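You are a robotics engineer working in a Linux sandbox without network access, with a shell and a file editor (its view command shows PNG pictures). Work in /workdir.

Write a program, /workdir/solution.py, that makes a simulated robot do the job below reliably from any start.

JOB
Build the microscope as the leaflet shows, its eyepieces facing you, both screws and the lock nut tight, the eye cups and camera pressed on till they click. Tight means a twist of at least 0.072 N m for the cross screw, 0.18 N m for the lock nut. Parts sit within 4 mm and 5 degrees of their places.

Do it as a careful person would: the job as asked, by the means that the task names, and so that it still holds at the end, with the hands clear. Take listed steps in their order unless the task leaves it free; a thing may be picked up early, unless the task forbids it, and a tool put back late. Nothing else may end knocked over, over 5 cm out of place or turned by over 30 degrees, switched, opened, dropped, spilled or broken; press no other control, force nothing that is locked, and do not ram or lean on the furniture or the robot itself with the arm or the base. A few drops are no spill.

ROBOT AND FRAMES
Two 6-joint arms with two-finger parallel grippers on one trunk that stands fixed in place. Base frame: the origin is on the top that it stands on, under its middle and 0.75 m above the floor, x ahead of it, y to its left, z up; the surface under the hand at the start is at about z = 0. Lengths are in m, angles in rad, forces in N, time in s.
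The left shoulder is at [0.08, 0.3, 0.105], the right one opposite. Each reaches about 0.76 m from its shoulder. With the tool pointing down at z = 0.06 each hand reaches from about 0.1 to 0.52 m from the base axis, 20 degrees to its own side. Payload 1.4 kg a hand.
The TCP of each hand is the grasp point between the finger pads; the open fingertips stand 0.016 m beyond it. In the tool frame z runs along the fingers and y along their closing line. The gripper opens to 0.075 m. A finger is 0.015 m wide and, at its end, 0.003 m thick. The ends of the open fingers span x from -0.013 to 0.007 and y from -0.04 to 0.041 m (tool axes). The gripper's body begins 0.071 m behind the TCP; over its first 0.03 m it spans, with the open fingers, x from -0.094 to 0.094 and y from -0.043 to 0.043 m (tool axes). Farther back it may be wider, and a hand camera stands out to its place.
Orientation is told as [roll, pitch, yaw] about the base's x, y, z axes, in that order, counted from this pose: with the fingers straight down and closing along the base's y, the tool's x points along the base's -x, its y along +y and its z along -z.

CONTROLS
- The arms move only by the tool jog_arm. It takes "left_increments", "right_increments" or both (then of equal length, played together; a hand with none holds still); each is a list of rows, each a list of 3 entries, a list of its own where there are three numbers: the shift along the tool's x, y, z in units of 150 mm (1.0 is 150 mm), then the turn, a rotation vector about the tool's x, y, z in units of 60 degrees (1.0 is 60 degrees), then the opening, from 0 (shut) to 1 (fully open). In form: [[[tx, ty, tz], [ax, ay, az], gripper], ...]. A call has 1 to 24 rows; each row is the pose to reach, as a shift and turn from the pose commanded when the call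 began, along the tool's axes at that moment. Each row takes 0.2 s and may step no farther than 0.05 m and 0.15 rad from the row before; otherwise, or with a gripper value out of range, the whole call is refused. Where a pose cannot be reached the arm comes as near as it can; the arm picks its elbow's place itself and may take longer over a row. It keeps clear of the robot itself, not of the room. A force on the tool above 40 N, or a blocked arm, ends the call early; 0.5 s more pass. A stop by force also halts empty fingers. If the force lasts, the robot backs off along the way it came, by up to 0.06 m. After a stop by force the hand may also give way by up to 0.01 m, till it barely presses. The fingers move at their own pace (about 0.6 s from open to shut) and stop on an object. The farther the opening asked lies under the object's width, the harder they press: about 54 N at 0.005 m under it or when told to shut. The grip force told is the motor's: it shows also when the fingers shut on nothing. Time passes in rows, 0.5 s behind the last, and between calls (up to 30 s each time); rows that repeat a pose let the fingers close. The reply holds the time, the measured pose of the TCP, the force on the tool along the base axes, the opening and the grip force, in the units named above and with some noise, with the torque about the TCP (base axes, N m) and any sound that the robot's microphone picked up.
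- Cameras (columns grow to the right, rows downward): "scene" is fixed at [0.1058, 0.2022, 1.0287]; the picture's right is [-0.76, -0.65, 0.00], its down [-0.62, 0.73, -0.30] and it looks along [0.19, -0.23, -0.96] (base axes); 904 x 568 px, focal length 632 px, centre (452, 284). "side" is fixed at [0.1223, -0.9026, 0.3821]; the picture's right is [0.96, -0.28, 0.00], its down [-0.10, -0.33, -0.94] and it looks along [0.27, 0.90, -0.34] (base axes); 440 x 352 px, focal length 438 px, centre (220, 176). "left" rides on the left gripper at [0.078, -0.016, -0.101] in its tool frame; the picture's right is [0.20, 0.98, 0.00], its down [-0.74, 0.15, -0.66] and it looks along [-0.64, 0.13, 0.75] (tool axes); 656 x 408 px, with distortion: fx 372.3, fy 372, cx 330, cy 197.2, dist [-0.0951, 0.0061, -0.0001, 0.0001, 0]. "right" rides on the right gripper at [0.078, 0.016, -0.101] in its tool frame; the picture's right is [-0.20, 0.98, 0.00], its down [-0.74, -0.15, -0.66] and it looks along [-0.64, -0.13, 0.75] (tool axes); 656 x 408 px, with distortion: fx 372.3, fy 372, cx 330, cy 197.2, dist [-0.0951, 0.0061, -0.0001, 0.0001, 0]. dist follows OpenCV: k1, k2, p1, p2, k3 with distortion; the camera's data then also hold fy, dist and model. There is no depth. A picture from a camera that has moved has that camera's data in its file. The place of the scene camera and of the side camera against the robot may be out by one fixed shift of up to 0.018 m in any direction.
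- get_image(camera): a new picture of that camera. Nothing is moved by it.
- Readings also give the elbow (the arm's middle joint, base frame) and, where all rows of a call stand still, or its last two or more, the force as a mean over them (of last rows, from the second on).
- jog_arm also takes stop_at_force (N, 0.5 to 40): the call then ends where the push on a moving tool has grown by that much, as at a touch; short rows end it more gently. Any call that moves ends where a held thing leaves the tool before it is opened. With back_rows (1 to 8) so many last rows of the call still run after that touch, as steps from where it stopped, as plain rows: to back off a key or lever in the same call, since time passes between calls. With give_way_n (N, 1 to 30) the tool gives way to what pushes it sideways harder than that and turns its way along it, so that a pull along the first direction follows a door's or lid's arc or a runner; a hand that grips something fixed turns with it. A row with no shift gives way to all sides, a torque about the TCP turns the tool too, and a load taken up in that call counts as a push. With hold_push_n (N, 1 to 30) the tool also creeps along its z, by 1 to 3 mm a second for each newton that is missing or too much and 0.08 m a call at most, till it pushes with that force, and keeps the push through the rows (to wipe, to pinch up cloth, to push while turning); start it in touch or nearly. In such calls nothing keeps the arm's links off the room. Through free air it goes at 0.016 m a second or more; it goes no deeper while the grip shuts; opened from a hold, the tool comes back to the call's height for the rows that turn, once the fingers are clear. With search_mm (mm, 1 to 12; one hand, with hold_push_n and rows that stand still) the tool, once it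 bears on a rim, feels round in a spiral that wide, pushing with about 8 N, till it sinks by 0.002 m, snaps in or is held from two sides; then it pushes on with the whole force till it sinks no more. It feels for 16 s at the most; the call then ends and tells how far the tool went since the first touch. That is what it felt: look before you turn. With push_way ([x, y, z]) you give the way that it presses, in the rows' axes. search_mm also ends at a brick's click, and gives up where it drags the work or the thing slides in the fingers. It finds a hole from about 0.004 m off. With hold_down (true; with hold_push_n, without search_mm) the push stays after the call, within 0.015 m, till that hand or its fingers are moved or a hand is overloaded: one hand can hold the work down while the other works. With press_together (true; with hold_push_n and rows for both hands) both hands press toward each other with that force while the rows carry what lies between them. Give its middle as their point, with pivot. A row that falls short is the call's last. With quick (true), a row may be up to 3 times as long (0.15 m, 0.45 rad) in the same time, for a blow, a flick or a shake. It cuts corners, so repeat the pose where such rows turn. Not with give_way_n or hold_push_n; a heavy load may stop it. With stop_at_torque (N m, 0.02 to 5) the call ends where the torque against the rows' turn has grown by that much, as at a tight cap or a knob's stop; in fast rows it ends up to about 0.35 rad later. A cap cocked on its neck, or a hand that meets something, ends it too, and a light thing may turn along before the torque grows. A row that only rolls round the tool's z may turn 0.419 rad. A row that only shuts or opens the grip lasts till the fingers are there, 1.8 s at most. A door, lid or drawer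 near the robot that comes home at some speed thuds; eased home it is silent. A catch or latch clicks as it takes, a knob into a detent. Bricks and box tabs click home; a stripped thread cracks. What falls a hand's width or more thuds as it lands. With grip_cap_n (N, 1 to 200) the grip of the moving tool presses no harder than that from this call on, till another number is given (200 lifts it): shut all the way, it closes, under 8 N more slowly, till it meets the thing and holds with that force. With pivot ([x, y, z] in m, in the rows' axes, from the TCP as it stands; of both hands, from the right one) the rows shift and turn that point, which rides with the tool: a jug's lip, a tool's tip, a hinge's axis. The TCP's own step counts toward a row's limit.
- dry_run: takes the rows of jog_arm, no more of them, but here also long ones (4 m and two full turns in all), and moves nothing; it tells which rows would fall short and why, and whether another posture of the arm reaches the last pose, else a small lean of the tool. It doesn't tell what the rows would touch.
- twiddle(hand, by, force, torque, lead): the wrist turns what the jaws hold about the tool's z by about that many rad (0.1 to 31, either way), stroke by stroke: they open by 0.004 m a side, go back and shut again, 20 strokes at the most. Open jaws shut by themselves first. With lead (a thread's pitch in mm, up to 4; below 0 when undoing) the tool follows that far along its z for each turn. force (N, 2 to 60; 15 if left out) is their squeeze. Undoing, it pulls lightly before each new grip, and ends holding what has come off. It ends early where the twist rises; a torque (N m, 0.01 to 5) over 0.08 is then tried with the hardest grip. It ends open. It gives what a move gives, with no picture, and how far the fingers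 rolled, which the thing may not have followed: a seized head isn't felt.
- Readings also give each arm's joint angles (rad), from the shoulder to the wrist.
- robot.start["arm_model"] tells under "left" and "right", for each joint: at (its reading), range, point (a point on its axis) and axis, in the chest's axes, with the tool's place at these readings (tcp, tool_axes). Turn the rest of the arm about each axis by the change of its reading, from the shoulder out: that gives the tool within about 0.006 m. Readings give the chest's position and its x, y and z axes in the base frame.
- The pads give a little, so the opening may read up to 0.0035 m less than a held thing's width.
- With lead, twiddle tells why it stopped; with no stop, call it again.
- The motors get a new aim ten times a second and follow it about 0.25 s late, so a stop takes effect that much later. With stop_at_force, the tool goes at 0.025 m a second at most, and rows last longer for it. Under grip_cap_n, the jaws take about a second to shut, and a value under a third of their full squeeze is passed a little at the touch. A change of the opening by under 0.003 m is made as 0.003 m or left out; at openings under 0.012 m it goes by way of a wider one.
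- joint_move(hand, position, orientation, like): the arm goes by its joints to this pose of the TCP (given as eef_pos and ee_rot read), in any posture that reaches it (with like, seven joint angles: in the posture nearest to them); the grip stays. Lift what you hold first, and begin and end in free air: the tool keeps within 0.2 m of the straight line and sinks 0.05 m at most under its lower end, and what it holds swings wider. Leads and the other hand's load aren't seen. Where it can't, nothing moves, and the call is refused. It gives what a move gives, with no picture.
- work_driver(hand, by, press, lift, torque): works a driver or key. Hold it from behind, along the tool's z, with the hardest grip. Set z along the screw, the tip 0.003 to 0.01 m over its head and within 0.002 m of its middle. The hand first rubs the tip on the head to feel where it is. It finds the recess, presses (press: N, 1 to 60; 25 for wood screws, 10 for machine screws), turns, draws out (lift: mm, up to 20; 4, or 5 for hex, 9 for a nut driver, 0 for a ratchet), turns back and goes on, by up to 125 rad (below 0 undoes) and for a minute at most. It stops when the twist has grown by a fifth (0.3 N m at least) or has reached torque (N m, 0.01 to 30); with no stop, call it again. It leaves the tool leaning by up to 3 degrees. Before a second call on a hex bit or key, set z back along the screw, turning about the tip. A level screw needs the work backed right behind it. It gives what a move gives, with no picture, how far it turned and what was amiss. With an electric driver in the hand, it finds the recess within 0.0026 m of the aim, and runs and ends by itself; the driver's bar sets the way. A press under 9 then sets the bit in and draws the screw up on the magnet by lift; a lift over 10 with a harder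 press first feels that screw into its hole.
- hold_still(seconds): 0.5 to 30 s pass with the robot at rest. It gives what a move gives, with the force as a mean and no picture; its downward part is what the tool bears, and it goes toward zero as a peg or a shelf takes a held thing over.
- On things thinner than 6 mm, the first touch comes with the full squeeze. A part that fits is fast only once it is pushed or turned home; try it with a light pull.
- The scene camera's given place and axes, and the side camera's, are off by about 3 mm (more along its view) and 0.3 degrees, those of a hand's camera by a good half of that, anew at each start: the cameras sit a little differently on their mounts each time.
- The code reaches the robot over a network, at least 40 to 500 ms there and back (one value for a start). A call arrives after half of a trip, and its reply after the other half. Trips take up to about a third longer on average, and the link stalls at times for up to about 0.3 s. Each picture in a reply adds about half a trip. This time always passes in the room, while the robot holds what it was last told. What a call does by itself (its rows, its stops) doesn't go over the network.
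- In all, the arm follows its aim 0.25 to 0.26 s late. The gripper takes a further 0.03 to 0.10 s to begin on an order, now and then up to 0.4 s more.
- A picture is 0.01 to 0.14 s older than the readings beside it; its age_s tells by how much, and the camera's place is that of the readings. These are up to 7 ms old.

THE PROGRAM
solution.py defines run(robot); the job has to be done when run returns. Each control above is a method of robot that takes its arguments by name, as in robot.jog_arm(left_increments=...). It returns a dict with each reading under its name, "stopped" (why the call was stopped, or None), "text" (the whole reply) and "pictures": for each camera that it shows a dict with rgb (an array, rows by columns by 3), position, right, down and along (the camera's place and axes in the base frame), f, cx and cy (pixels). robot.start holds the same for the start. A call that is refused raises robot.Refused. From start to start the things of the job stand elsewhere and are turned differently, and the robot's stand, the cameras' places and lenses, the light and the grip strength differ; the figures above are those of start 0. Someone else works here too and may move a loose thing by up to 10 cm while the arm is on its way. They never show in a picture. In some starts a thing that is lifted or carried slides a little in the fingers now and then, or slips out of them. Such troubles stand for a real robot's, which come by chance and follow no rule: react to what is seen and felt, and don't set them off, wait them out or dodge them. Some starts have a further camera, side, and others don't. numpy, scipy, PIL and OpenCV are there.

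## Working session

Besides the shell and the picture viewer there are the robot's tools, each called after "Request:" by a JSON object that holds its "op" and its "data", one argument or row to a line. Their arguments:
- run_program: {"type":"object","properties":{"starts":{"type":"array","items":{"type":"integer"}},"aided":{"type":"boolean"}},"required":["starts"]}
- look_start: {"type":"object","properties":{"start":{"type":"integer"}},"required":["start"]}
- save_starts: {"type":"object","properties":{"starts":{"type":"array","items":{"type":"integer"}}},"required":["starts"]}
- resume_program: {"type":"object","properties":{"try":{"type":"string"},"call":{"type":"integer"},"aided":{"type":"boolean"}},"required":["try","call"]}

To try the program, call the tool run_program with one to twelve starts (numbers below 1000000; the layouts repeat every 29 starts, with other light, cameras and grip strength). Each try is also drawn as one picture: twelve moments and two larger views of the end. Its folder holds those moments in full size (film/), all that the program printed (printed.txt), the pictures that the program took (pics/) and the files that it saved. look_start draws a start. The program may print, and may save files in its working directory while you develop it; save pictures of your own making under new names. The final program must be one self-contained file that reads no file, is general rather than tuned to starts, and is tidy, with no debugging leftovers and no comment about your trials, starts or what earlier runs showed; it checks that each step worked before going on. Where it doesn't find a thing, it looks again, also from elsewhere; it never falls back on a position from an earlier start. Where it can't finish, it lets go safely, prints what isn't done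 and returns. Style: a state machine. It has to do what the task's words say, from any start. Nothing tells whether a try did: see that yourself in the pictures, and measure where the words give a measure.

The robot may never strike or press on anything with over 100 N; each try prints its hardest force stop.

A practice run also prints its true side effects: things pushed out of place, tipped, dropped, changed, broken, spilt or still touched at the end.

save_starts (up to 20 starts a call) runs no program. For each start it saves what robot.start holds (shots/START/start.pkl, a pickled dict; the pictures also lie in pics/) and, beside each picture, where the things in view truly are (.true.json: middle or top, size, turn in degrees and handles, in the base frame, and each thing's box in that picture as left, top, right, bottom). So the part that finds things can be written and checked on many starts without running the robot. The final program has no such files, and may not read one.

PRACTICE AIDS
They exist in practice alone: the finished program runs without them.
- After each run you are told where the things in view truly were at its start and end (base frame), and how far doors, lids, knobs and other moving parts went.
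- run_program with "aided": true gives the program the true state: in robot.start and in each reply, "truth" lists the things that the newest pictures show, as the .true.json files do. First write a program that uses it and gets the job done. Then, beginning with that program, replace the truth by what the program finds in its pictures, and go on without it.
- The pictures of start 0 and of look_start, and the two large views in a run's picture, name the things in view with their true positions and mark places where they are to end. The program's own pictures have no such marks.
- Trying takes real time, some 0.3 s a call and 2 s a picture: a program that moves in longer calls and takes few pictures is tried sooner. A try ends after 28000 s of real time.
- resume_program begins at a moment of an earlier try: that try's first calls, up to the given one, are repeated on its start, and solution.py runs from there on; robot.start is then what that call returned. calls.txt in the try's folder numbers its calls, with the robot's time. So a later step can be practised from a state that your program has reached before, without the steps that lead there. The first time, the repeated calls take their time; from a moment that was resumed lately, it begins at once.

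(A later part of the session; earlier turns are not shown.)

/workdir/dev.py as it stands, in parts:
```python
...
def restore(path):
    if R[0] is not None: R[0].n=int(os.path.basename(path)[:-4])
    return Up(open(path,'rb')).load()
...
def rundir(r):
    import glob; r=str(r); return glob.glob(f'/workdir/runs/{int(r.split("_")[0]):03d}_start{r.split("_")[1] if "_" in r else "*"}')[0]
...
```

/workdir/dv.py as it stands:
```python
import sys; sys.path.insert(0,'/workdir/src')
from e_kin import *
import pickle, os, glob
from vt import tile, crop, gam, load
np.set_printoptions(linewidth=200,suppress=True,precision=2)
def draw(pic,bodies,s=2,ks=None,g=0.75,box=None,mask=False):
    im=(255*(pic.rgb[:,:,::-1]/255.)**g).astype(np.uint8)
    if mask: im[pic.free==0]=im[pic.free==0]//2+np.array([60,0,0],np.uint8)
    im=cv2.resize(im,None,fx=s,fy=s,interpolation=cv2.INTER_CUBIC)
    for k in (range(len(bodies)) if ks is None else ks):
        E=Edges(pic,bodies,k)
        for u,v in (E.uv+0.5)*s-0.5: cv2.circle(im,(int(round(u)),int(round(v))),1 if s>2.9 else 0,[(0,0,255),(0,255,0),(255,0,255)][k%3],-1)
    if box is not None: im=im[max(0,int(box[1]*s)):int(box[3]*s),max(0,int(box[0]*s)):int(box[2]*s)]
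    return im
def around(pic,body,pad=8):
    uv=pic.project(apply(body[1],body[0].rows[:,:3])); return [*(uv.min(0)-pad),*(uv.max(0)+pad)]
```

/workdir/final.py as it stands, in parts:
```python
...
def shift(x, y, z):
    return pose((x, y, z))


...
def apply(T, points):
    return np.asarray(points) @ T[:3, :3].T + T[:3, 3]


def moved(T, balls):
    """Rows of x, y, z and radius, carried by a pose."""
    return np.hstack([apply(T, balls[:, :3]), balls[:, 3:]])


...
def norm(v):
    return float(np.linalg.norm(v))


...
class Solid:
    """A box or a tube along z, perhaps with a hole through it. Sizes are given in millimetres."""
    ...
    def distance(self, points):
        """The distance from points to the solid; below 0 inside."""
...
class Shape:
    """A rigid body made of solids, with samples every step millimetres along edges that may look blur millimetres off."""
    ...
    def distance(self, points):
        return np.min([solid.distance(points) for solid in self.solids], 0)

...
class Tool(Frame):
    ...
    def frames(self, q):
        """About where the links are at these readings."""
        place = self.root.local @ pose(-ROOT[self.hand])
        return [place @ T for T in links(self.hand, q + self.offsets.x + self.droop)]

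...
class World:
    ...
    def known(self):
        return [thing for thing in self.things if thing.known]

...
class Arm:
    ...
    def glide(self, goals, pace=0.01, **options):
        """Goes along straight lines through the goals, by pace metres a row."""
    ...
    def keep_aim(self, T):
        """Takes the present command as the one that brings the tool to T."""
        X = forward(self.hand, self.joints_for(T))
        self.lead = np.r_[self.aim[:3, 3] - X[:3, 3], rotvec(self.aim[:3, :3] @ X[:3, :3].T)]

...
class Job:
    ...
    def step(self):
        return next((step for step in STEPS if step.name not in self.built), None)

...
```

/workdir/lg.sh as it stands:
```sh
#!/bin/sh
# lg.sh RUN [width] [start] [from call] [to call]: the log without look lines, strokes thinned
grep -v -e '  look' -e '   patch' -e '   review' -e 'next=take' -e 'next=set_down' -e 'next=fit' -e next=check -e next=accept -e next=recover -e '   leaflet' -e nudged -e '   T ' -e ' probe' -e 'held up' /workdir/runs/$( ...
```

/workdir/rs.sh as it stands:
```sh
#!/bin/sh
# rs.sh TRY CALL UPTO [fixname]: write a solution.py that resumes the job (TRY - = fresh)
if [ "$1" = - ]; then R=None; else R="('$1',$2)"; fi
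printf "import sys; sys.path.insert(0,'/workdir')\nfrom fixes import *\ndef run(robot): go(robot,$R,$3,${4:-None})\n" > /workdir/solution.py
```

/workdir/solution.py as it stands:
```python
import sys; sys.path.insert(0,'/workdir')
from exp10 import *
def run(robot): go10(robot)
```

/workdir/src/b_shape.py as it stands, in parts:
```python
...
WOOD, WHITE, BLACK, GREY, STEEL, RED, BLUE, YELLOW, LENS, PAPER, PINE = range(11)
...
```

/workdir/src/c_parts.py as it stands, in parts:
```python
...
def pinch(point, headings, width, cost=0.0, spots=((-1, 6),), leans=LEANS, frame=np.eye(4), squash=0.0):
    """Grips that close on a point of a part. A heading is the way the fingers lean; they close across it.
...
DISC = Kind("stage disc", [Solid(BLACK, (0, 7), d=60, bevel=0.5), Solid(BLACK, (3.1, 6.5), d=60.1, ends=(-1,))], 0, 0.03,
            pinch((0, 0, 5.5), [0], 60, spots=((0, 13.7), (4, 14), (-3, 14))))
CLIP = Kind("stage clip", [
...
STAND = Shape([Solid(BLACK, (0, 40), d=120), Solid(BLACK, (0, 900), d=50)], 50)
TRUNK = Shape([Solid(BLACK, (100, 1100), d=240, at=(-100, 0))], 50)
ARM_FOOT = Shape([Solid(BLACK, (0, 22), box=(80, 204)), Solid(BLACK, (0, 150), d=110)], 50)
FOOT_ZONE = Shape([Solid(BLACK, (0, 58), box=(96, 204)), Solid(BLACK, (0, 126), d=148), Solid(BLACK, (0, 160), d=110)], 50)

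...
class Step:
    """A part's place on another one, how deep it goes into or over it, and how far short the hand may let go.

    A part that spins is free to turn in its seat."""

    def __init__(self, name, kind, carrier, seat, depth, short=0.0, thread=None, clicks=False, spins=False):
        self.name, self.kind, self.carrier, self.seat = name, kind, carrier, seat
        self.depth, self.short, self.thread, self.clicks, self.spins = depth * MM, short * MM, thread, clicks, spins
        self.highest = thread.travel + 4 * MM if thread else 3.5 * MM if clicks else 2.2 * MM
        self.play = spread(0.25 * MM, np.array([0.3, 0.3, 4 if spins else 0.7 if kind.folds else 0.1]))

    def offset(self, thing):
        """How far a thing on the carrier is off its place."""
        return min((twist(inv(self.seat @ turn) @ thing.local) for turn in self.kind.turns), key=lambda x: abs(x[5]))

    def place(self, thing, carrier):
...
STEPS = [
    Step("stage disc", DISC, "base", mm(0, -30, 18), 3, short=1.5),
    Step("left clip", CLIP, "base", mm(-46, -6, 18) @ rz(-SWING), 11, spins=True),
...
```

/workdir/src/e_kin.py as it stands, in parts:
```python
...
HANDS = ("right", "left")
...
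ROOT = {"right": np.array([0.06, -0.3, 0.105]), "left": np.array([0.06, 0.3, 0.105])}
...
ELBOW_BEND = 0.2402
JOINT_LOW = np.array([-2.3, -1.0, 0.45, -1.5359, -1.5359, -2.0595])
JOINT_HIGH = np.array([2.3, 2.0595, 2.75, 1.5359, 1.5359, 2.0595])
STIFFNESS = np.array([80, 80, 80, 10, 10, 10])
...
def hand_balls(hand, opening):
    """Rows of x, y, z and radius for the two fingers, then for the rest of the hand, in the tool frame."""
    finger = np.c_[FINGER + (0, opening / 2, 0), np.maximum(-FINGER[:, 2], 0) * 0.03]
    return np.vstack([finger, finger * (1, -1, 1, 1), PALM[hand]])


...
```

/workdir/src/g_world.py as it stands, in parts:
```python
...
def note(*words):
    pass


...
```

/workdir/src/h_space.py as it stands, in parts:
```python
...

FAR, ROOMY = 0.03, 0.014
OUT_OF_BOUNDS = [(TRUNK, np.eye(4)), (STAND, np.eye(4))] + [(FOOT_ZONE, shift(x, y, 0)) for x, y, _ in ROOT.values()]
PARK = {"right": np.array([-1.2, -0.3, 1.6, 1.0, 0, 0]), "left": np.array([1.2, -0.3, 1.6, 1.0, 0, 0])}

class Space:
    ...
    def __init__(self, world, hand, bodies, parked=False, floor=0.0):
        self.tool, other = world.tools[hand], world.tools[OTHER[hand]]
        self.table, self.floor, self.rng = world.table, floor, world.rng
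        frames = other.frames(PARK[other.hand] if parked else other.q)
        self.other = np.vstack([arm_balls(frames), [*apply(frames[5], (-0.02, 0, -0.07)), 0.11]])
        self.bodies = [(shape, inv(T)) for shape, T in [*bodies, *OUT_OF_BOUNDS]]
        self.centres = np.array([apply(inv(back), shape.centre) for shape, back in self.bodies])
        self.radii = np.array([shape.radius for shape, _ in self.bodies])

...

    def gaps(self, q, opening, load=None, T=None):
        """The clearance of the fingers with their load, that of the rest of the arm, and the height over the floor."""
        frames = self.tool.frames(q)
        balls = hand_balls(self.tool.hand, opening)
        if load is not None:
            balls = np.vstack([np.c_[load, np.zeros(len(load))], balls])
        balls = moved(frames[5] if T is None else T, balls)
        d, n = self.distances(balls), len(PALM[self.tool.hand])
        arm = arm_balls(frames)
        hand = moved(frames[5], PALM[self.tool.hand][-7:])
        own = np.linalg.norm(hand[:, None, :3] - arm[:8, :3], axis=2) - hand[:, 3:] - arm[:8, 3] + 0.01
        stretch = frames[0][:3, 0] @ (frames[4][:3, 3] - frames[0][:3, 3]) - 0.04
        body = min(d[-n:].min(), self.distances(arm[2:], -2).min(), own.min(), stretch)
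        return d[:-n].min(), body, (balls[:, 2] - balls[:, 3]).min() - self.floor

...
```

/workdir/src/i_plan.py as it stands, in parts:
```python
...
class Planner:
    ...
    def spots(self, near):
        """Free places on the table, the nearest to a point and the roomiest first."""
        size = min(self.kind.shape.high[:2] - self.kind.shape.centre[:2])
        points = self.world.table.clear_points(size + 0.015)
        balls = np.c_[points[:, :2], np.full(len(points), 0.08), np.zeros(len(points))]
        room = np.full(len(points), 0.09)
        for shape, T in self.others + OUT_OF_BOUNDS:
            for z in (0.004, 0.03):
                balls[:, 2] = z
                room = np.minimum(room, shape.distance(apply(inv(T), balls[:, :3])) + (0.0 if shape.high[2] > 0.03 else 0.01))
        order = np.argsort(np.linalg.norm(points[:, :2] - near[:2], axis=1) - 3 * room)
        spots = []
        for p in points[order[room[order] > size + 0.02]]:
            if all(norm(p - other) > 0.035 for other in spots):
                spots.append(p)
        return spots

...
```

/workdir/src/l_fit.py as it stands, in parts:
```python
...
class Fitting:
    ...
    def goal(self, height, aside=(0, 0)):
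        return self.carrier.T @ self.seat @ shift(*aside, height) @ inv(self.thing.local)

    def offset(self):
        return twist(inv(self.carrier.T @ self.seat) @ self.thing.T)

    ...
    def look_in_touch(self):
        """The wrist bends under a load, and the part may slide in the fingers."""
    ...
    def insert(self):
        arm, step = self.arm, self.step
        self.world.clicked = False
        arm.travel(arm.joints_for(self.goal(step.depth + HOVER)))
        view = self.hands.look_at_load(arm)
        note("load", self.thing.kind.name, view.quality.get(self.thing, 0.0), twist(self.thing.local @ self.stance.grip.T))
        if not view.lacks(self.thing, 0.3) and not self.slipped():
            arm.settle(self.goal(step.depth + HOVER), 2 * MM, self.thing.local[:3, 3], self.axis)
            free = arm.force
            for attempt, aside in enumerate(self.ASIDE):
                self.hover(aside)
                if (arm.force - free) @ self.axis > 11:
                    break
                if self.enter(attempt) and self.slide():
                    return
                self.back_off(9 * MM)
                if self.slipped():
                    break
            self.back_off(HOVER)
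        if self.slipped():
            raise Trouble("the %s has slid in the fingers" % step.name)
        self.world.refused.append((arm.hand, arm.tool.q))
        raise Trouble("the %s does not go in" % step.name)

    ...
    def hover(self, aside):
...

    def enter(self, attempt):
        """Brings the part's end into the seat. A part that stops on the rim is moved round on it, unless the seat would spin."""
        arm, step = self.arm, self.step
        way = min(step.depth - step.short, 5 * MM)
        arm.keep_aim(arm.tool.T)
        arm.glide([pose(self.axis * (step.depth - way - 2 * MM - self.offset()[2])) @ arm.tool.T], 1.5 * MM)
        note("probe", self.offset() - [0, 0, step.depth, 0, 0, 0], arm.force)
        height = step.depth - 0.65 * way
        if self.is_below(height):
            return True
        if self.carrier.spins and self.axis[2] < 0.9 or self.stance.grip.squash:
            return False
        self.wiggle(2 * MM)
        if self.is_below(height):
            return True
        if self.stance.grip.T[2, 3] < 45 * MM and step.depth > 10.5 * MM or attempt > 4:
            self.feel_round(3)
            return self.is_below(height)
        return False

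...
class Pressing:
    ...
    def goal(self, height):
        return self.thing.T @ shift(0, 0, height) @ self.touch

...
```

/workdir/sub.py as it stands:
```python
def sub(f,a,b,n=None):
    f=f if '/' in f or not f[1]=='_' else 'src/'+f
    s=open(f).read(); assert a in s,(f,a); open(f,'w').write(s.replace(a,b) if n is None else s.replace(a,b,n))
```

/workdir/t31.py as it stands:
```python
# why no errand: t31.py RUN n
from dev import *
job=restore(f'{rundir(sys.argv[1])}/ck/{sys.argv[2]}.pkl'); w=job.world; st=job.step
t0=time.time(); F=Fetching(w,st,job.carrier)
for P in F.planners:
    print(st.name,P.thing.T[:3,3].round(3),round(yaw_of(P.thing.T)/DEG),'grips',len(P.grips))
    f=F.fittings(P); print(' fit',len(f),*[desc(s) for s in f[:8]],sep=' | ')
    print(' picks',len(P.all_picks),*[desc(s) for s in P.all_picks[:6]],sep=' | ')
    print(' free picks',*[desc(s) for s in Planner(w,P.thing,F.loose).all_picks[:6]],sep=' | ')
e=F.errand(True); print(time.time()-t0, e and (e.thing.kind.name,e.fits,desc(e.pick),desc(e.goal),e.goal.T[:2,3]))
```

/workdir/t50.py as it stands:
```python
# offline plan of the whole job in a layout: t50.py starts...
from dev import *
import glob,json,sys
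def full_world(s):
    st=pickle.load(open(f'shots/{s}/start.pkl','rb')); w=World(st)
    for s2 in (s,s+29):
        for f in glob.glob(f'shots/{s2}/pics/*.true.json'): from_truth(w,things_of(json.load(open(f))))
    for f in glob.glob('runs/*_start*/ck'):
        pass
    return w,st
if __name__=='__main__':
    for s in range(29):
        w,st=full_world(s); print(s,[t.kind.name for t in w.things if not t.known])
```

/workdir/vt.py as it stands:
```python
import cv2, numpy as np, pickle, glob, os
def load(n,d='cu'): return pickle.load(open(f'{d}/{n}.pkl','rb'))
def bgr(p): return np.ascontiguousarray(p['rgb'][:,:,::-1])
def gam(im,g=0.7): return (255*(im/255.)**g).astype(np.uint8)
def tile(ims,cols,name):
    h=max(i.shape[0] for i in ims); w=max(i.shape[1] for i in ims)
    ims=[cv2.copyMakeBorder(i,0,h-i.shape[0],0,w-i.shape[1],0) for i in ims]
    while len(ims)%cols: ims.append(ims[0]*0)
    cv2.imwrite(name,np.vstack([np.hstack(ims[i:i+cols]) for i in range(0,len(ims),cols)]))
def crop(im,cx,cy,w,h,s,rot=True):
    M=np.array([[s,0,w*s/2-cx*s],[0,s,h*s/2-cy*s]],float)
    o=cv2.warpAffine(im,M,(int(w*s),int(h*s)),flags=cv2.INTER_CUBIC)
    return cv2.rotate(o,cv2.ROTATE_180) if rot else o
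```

View /workdir/v/a.png

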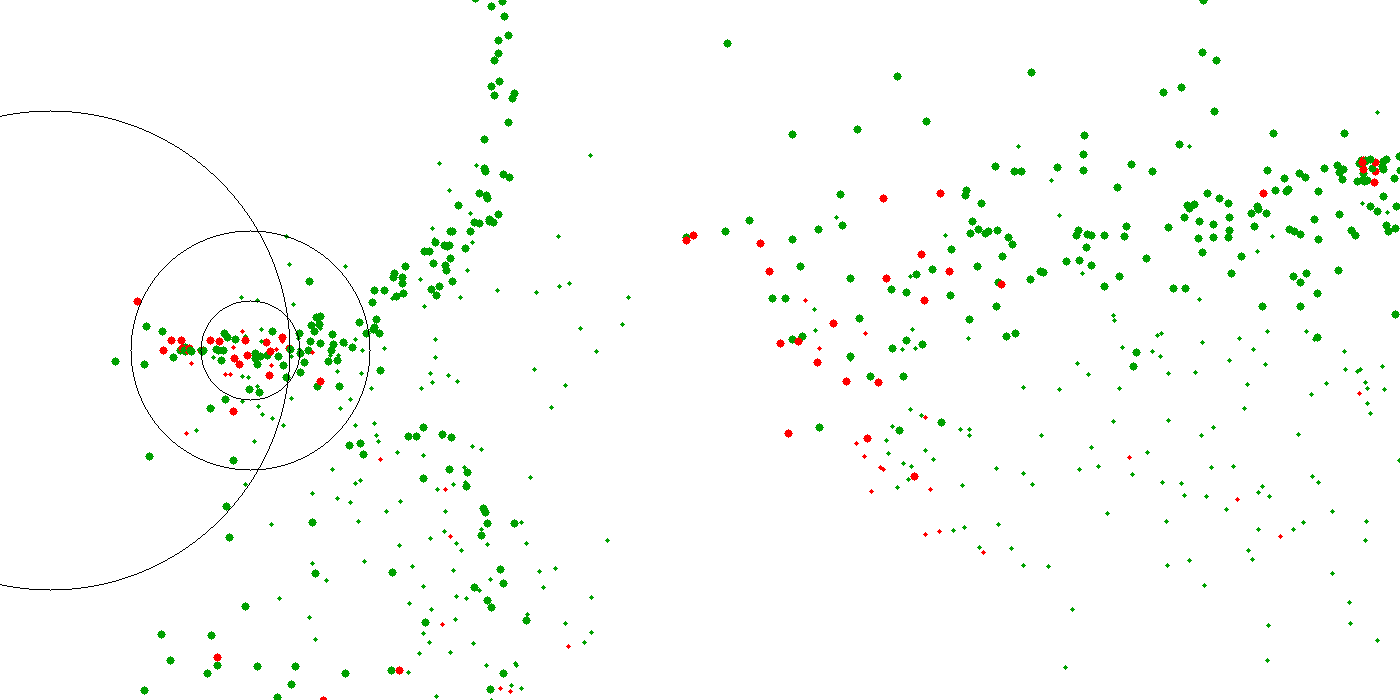

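```bash
cd /workdir; python3 - <<'E'
from sub import sub
sub('c_parts.py','''TRUNK = Shape([Solid(BLACK, (100, 1100), d=240, at=(-100, 0))], 50)
''','')
sub('c_parts.py','''FOOT_ZONE = Shape([Solid(BLACK, (0, 58), box=(96, 204)), Solid(BLACK, (0, 126), d=148), Solid(BLACK, (0, 160), d=110)], 50)''',
'''FOOT_ZONE = Shape([Solid(BLACK, (0, 58), box=(66, 202)), Solid(BLACK, (0, 116), d=126)], 50)''')
sub('h_space.py','''OUT_OF_BOUNDS = [(TRUNK, np.eye(4)), (STAND, np.eye(4))] + [(FOOT_ZONE, shift(x, y, 0)) for x, y, _ in ROOT.values()]
''','')
sub('h_space.py','[*bodies, *OUT_OF_BOUNDS]','[*bodies, *ROBOT]')
sub('h_space.py','''        balls = moved(frames[5] if T is None else T, balls)
''','''        T = frames[5] if T is None else T
        balls = moved(T, balls)
''')
sub('h_space.py','''own.min(), stretch)''','''own.min(), stretch, self.from_feet(T))''')
sub('h_space.py','''    def gaps(self, q''','''    def from_feet(self, T):
        """The robot keeps its hand out of a zone round each arm's foot, and reckons with open fingers for that."""
        foot = ROOT["left" if T[1, 3] > 0 else "right"] * (1, 1, 0)
        if norm(T[:3, 3] - foot) > 0.32:
            return FAR
        balls = moved(T, OPEN_HAND[self.tool.hand])
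        return (FOOT_ZONE.distance(balls[:, :3] - foot) - balls[:, 3]).min()

    def gaps(self, q''')
sub('h_space.py','''FAR, ROOMY = 0.03, 0.014
''','''FAR, ROOMY = 0.03, 0.014
OPEN_HAND = {hand: hand_balls(hand, 75 * MM) for hand in HANDS}
''')
sub('i_plan.py','self.others + OUT_OF_BOUNDS','self.others + ROBOT')
sub('e_kin.py','[-2.3, -1.0,','[-2.5, -1.0,')
sub('e_kin.py','[2.3, 2.0595','[2.5, 2.0595')
E
python3 t31.py 59_9 256 | tail -3 | cut -c1-250; python3 t31.py 59_14 177 | tail -3| cut -c1-250; ./lg.sh 59 170 6 1 110
```

```text
 picks | 3 | r c1.0 l33 w12 h-34^ z24 | r c1.0 l39 w12 h-34^ z23 | r c1.1 l27 w12 h-34^ z25
 free picks | r c1.0 l33 w12 h-34^ z24 | r c1.0 l39 w12 h-34^ z23 | r c1.1 l27 w12 h-34^ z25
3.96600604057312 ('stage clip', False, 'r c1.1 l27 w12 h-34^ z25', 'r c0.9 l27 w12 h150^ z25', array([ 0.15, -0.01]))
 picks | 0
 free picks
3.8663463592529297 None
27 == stage disc next=plan t=89 cpu=22
27 errand stage disc stage disc True r c0.5 l0 w60 h-151 z20 r c1.1 l0 w60 h8 z20 b0.5 [0.353 -0.0666]
35 grip stage disc 0 [1.0 0.3 0.2|-0.2 0.4 0.4]
37 TROUBLE the stage disc is not in its place
39 == stage disc next=plan t=112 cpu=24
39 errand stage disc stage disc True r c0.5 l0 w60 h168 z20 r c1.1 l0 w60 h-29 z20 b0.5 [0.353 -0.0669]
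49 grip stage disc 0 [0.1 0.2 -1.2|0.0 -0.2 0.0]
51 TROUBLE the stage disc is not in its place
53 == stage disc next=plan t=137 cpu=26
53 errand stage disc stage disc True r c0.5 l0 w60 h72 z20 r c1.1 l0 w60 h-44 z20 b0.5 [0.353 -0.0673]
60 grip stage disc 0.0576 [0.0 -0.3 0.4|-0.1 0.2 0.1]
63 load stage disc 0.8961 [-0.3 -0.2 0.1|-0.1 0.2 0.0]
75 hover [0.0 -0.3 5.6|-0.1 -0.5 0.2] [0.2 0.2 0.2|0.2 0.2 0.5] [1.9 2 -0.1]
77 seen [0.1 -0.0 -1.8|0.2 0.1 0.2] [-0.5 -0.6 1] 2.025
78    ! stopped in row 1 (right hand): the force on the tool passed its limit at 40 N (the readings are from after the stop)
78 TROUBLE the stage disc is not in its place
81 result 0.8089 118.5 [0.2 -0.8 -0.4|0.6 0.0 -0.0] [0.2 0.5 0.3|0.4 0.4 0.1]
81 == stage disc next=plan t=178 cpu=29
82 result 0.8008 92.1 [0.2 -0.9 -0.4|0.6 0.0 -0.0] [0.2 0.4 0.2|0.3 0.3 0.1]
84 result 0.8019 93.04 [0.2 -0.9 -0.4|0.6 0.0 0.0] [0.1 0.3 0.2|0.2 0.2 0.1]
84 == left clip next=plan t=180 cpu=30
84 errand left clip stage clip True l c0.8 l10 w12 h16 z20 l c1.6 l10 w12 h-113 z20 b0.9 [0.374 -0.0199]
100 grip stage clip 0.0108 [-0.2 -0.2 0.1|0.2 0.1 -0.4]
104 load stage clip 0.7209 [0.1 -1.0 -0.9|-2.2 0.9 -0.3]
```

```bash
cd /workdir; sed -n 30,38p runs/059_start6/calls.txt | cut -c1-200; sed -n 76,80p runs/059_start6/calls.txt | cut -c1-260; grep -E "^(2[89]|3[0-9]|7[5-9]) " runs/059_start6/log.txt | cut -c1-200; python3 ov.py 59_6 32 46 77 80 -s 0.9
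```

```text
30 97.9 s get_image
31 99.7 s jog_arm
32 100.0 s get_image
33 101.4 s jog_arm
34 102.8 s jog_arm
35 104.2 s jog_arm
36 105.7 s jog_arm
37 107.3 s jog_arm
38 111.8 s jog_arm
76 170.9 s jog_arm
77 171.2 s get_image
78 172.8 s jog_arm
79 174.8 s jog_arm
80 178.0 s jog_arm
30   look base:222/0.89 disc:131/0.86 arm:81/0.43 nut:66/0.62 lamp:63/0.85
32   nudged lock nut 0.653 0.8568 [-0.3 1.0 0.0|0.0 0.0 0.0]
32   look base:147/0.86 disc:136/0.66 nut:49/0.86 arm:48/0.38 lamp:8/0.96
35 grip stage disc 0 [1.0 0.3 0.2|-0.2 0.4 0.4]
37 TROUBLE the stage disc is not in its place
37 == checkpoint stage disc next=recover t=107 cpu=23
39   look base:138/0.56 lamp:337/0.84 arm:138/0.53 cup:120/0.73 cup:88/0.71 colum:21/0.82
39    patch [306 65] 55.71 0.6593 stage disc 1.95
39 == checkpoint stage disc next=plan t=112 cpu=24
39 errand stage disc stage disc True r c0.5 l0 w60 h168 z20 r c1.1 l0 w60 h-29 z20 b0.5 [0.353 -0.0669]
39 == checkpoint stage disc next=take t=112 cpu=25
75   nudged zoom barrel 0.5004 0.7579 [0.8 -1.0 -0.0|-0.0 0.0 -0.0]
75   look base:238/0.78 lamp:192/0.89 disc:103/0.67 barre:66/0.76 screw:27/0.79 space:23/0.89
75 hover [0.0 -0.3 5.6|-0.1 -0.5 0.2] [0.2 0.2 0.2|0.2 0.2 0.5] [1.9 2 -0.1]
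76 probe [-0.1 0.0 -2.5|-0.1 -0.6 0.2] [-0.5 -0.6 1]
77   nudged screw 0.6568 0.8328 [0.1 -1.5 0.6|1.0 0.0 -0.1]
77   look base:231/0.75 lamp:180/0.89 disc:103/0.53 barre:54/0.76 space:20/0.91 screw:17/0.83
77 seen [0.1 -0.0 -1.8|0.2 0.1 0.2] [-0.5 -0.6 1] 2.025
78    ! stopped in row 1 (right hand): the force on the tool passed its limit at 40 N (the readings are from after the stop); the commanded pose is now the measured one
78 TROUBLE the stage disc is not in its place
78 == checkpoint stage disc next=recover t=173 cpu=29
  nudged stage disc 0.6641 0.8473 [1.0 -0.0 -0.3|-0.1 0.1 -0.0]
  nudged lock nut 0.6516 0.8793 [-0.3 1.4 0.0|0.0 0.0 -0.0]
32 base:147/0.86 disc:136/0.85 nut:50/0.88 arm:49/0.13 lamp:9/0.00
  nudged focus arm 0.3647 0.5613 [-0.9 -0.5 0.0|-0.0 -0.0 -1.2]
46 disc:137/0.92 lamp:121/0.81 base:25/0.87 colum:66/0.82 nut:65/0.80 arm:23/0.56 space:12/0.97
  nudged stage disc 0.5296 0.905 [2.5 -0.1 2.9|-0.0 -0.8 -0.0]
  nudged screw 0.6573 0.8337 [0.1 -1.5 0.6|1.3 0.0 -0.1]
77 base:231/0.75 lamp:180/0.89 disc:103/0.90 barre:54/0.76 space:20/0.91 screw:17/0.83
  nudged stage disc 0.5296 0.905 [2.5 -0.1 2.9|-0.0 -0.8 -0.0]
  nudged screw 0.6573 0.8337 [0.1 -1.5 0.6|1.3 0.0 -0.1]
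80 base:231/0.75 lamp:180/0.89 disc:103/0.90 barre:54/0.76 space:20/0.91 screw:17/0.83
```

View /workdir/v/a.png

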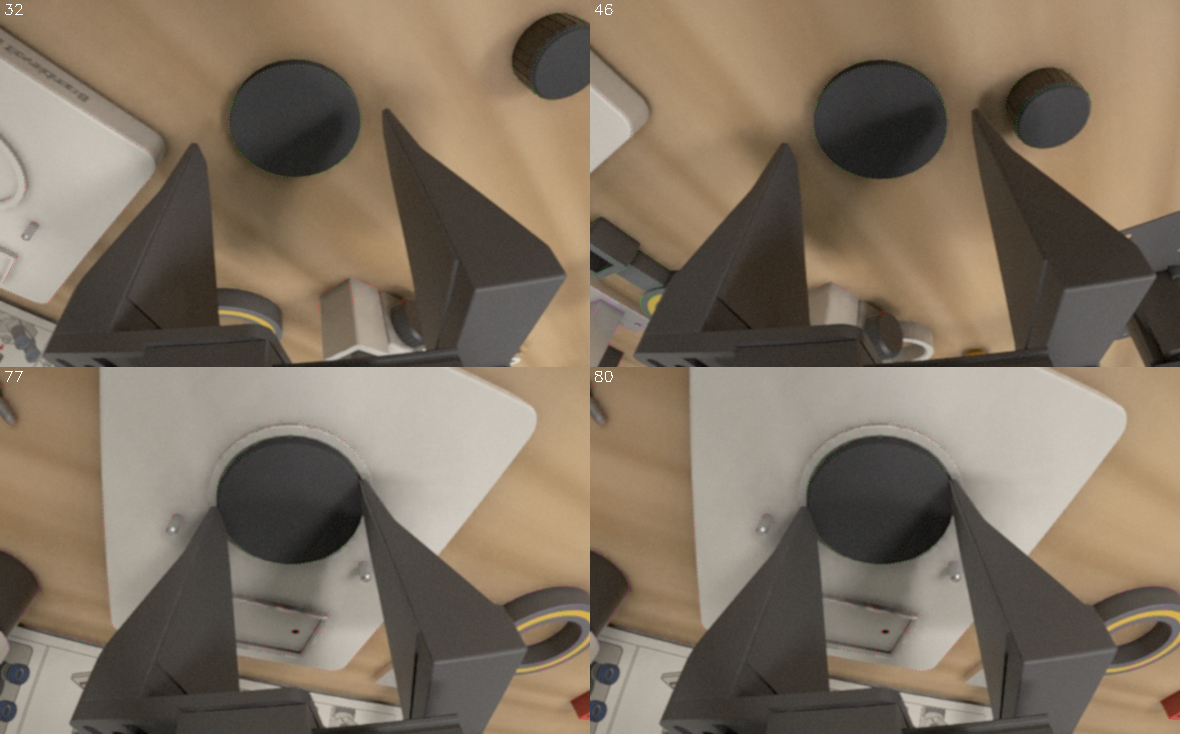

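```bash
cd /workdir; python3 - <<'E'
from sub import sub
sub('c_parts.py','pinch((0, 0, 5.5), [0], 60,','pinch((0, 0, 4), [0], 60,')
sub('c_parts.py','''    A part that spins is free to turn in its seat."""

    def __init__(self, name, kind, carrier, seat, depth, short=0.0, thread=None, clicks=False, spins=False):
        self.name, self.kind, self.carrier, self.seat = name, kind, carrier, seat
''','''    A part that spins is free to turn in its seat. One with a tilt goes in edge first."""

    def __init__(self, name, kind, carrier, seat, depth, short=0.0, thread=None, clicks=False, spins=False, tilt=0.0):
        self.name, self.kind, self.carrier, self.seat, self.tilt = name, kind, carrier, seat, tilt * DEG
''')
sub('c_parts.py','3, short=1.5),','3, 2.3, tilt=4),')
sub('l_fit.py','shift(*aside, height) @ inv(self.thing.local)','shift(*aside, height) @ ry(self.step.tilt) @ inv(self.thing.local)')
sub('l_fit.py','''            free = arm.force
''','''            if step.tilt:
                return self.dip()
            free = arm.force
''')
sub('l_fit.py','''    def enter(self, attempt):''','''    def dip(self):
        """Dips the low edge of a flat part into its seat and pushes it against the seat's wall, which centres it."""
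        self.hover(np.array([-2.5, 0]) * MM)
        self.arm.keep_aim(self.arm.tool.T)
        self.arm.glide([self.goal(self.step.depth + z * MM, (x * MM, 0)) for x, z in ((-2.5, -0.3), (0, -1.3), (3, -2.5))], 1 * MM)
        self.look_in_touch()
        note("dipped", self.offset(), self.arm.force)

    def enter(self, attempt):''')
E
sed -i 's/for nm,(s,Y) in zip((.trunk.,.stand.,.footR.,.footL.),OUT_OF_BOUNDS)}/for nm,(s,Y) in zip(("stand","footR","footL"),ROBOT)}; d["zone"]=np.full(len(b),sp.from_feet(X))/' t51.py; python3 t51.py 59_14 177 | head -8; python3 ov.py 59_14 174 -s 1
```

```text
[ 0.13 -0.34  0.  ]
right 42
   39 152 [ 7. -2.] {'table': (7, -2)} [-0.5  0.3  2.3  1.3 -0.   0. ]
   27 122 [ 7. -2.] {'footR': (17, 7), 'zone': (-2, -2), 'table': (7, 12)} [-0.8  0.1  2.4  1.2  0.1  0.2]
   39 152 [ 2. -3.] {'table': (2, -3)} [-0.5  0.3  2.3  1.3 -0.   0. ]
   33 152 [ 7. -4.] {'table': (7, 8)} [-0.5  0.2  2.3  1.3 -0.   0. ]
   20 122 [ 8. -5.] {'footR': (16, -5), 'zone': (-4, -4)} [-0.8 -0.1  2.5  1.2  0.1  0.3]
   33 152 [ 2. -6.] {'footR': (17, 7), 'table': (2, 6)} [-0.5  0.2  2.3  1.2 -0.   0. ]
174 lamp:530/0.83 base:110/0.76 eyepi:145/0.79 disc:139/0.19 clip:73/0.83 arm:72/0.82 space:25/0.91 colum:10/0.77 nut:8/0.99
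```

```bash
cd /workdir; cat > t57.py <<'E'
# table map at a checkpoint: t57.py RUN n
from dev import *
job=restore(f'{rundir(sys.argv[1])}/ck/{sys.argv[2]}.pkl'); w=job.world; t=w.table
img=np.full((*t.SIZE,3),128,np.uint8); img[t.bare]=(230,230,230); img[t.room==0]=(0,0,255); img[(t.smoothness>0)&t.bare]=(200,255,200)
img=cv2.resize(img,None,fx=4,fy=4,interpolation=0)
for th in w.known():
    c=(apply(th.T,th.kind.skin)[:,:2]-t.CORNER)/t.CELL*4
    cv2.polylines(img,[cv2.convexHull(np.round(c[:,::-1]).astype(np.int32))],True,(255,0,0))
img=np.ascontiguousarray(img[::-1,::-1])
cv2.imwrite('v/a.png',np.vstack([img,cv2.resize(cv2.imread(f'{rundir(sys.argv[1])}/film/'+sorted(os.listdir(f'{rundir(sys.argv[1])}/film'))[0]),(1200,750))]))
E
ls runs/059_start14/film | head -20; python3 t57.py 59_14 177
```

```text
00_0s.png
01_25s.png
02_52s.png
03_77s.png
04_97s.png
05_125s.png
06_152s.png
07_194s.png
08_236s.png
09_281s.png
10_349s.png
11_398s.png
```

View /workdir/v/a.png

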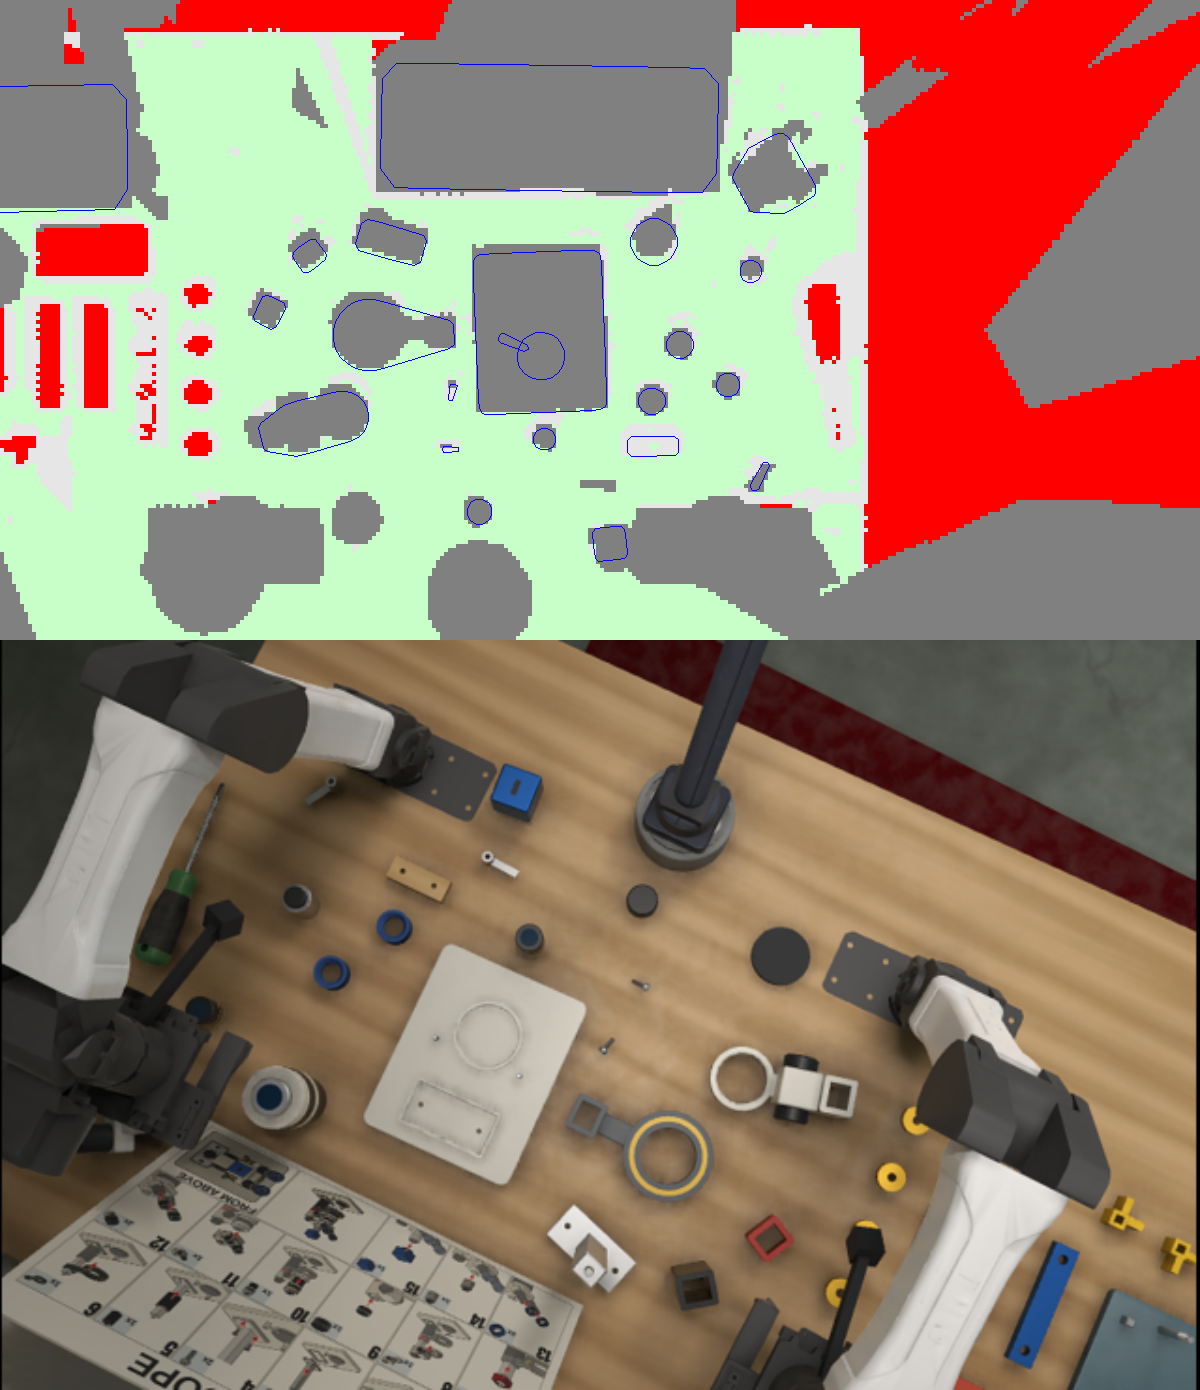

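```bash
cd /workdir
./rs.sh - 0 1
```

```text
(no output)
```

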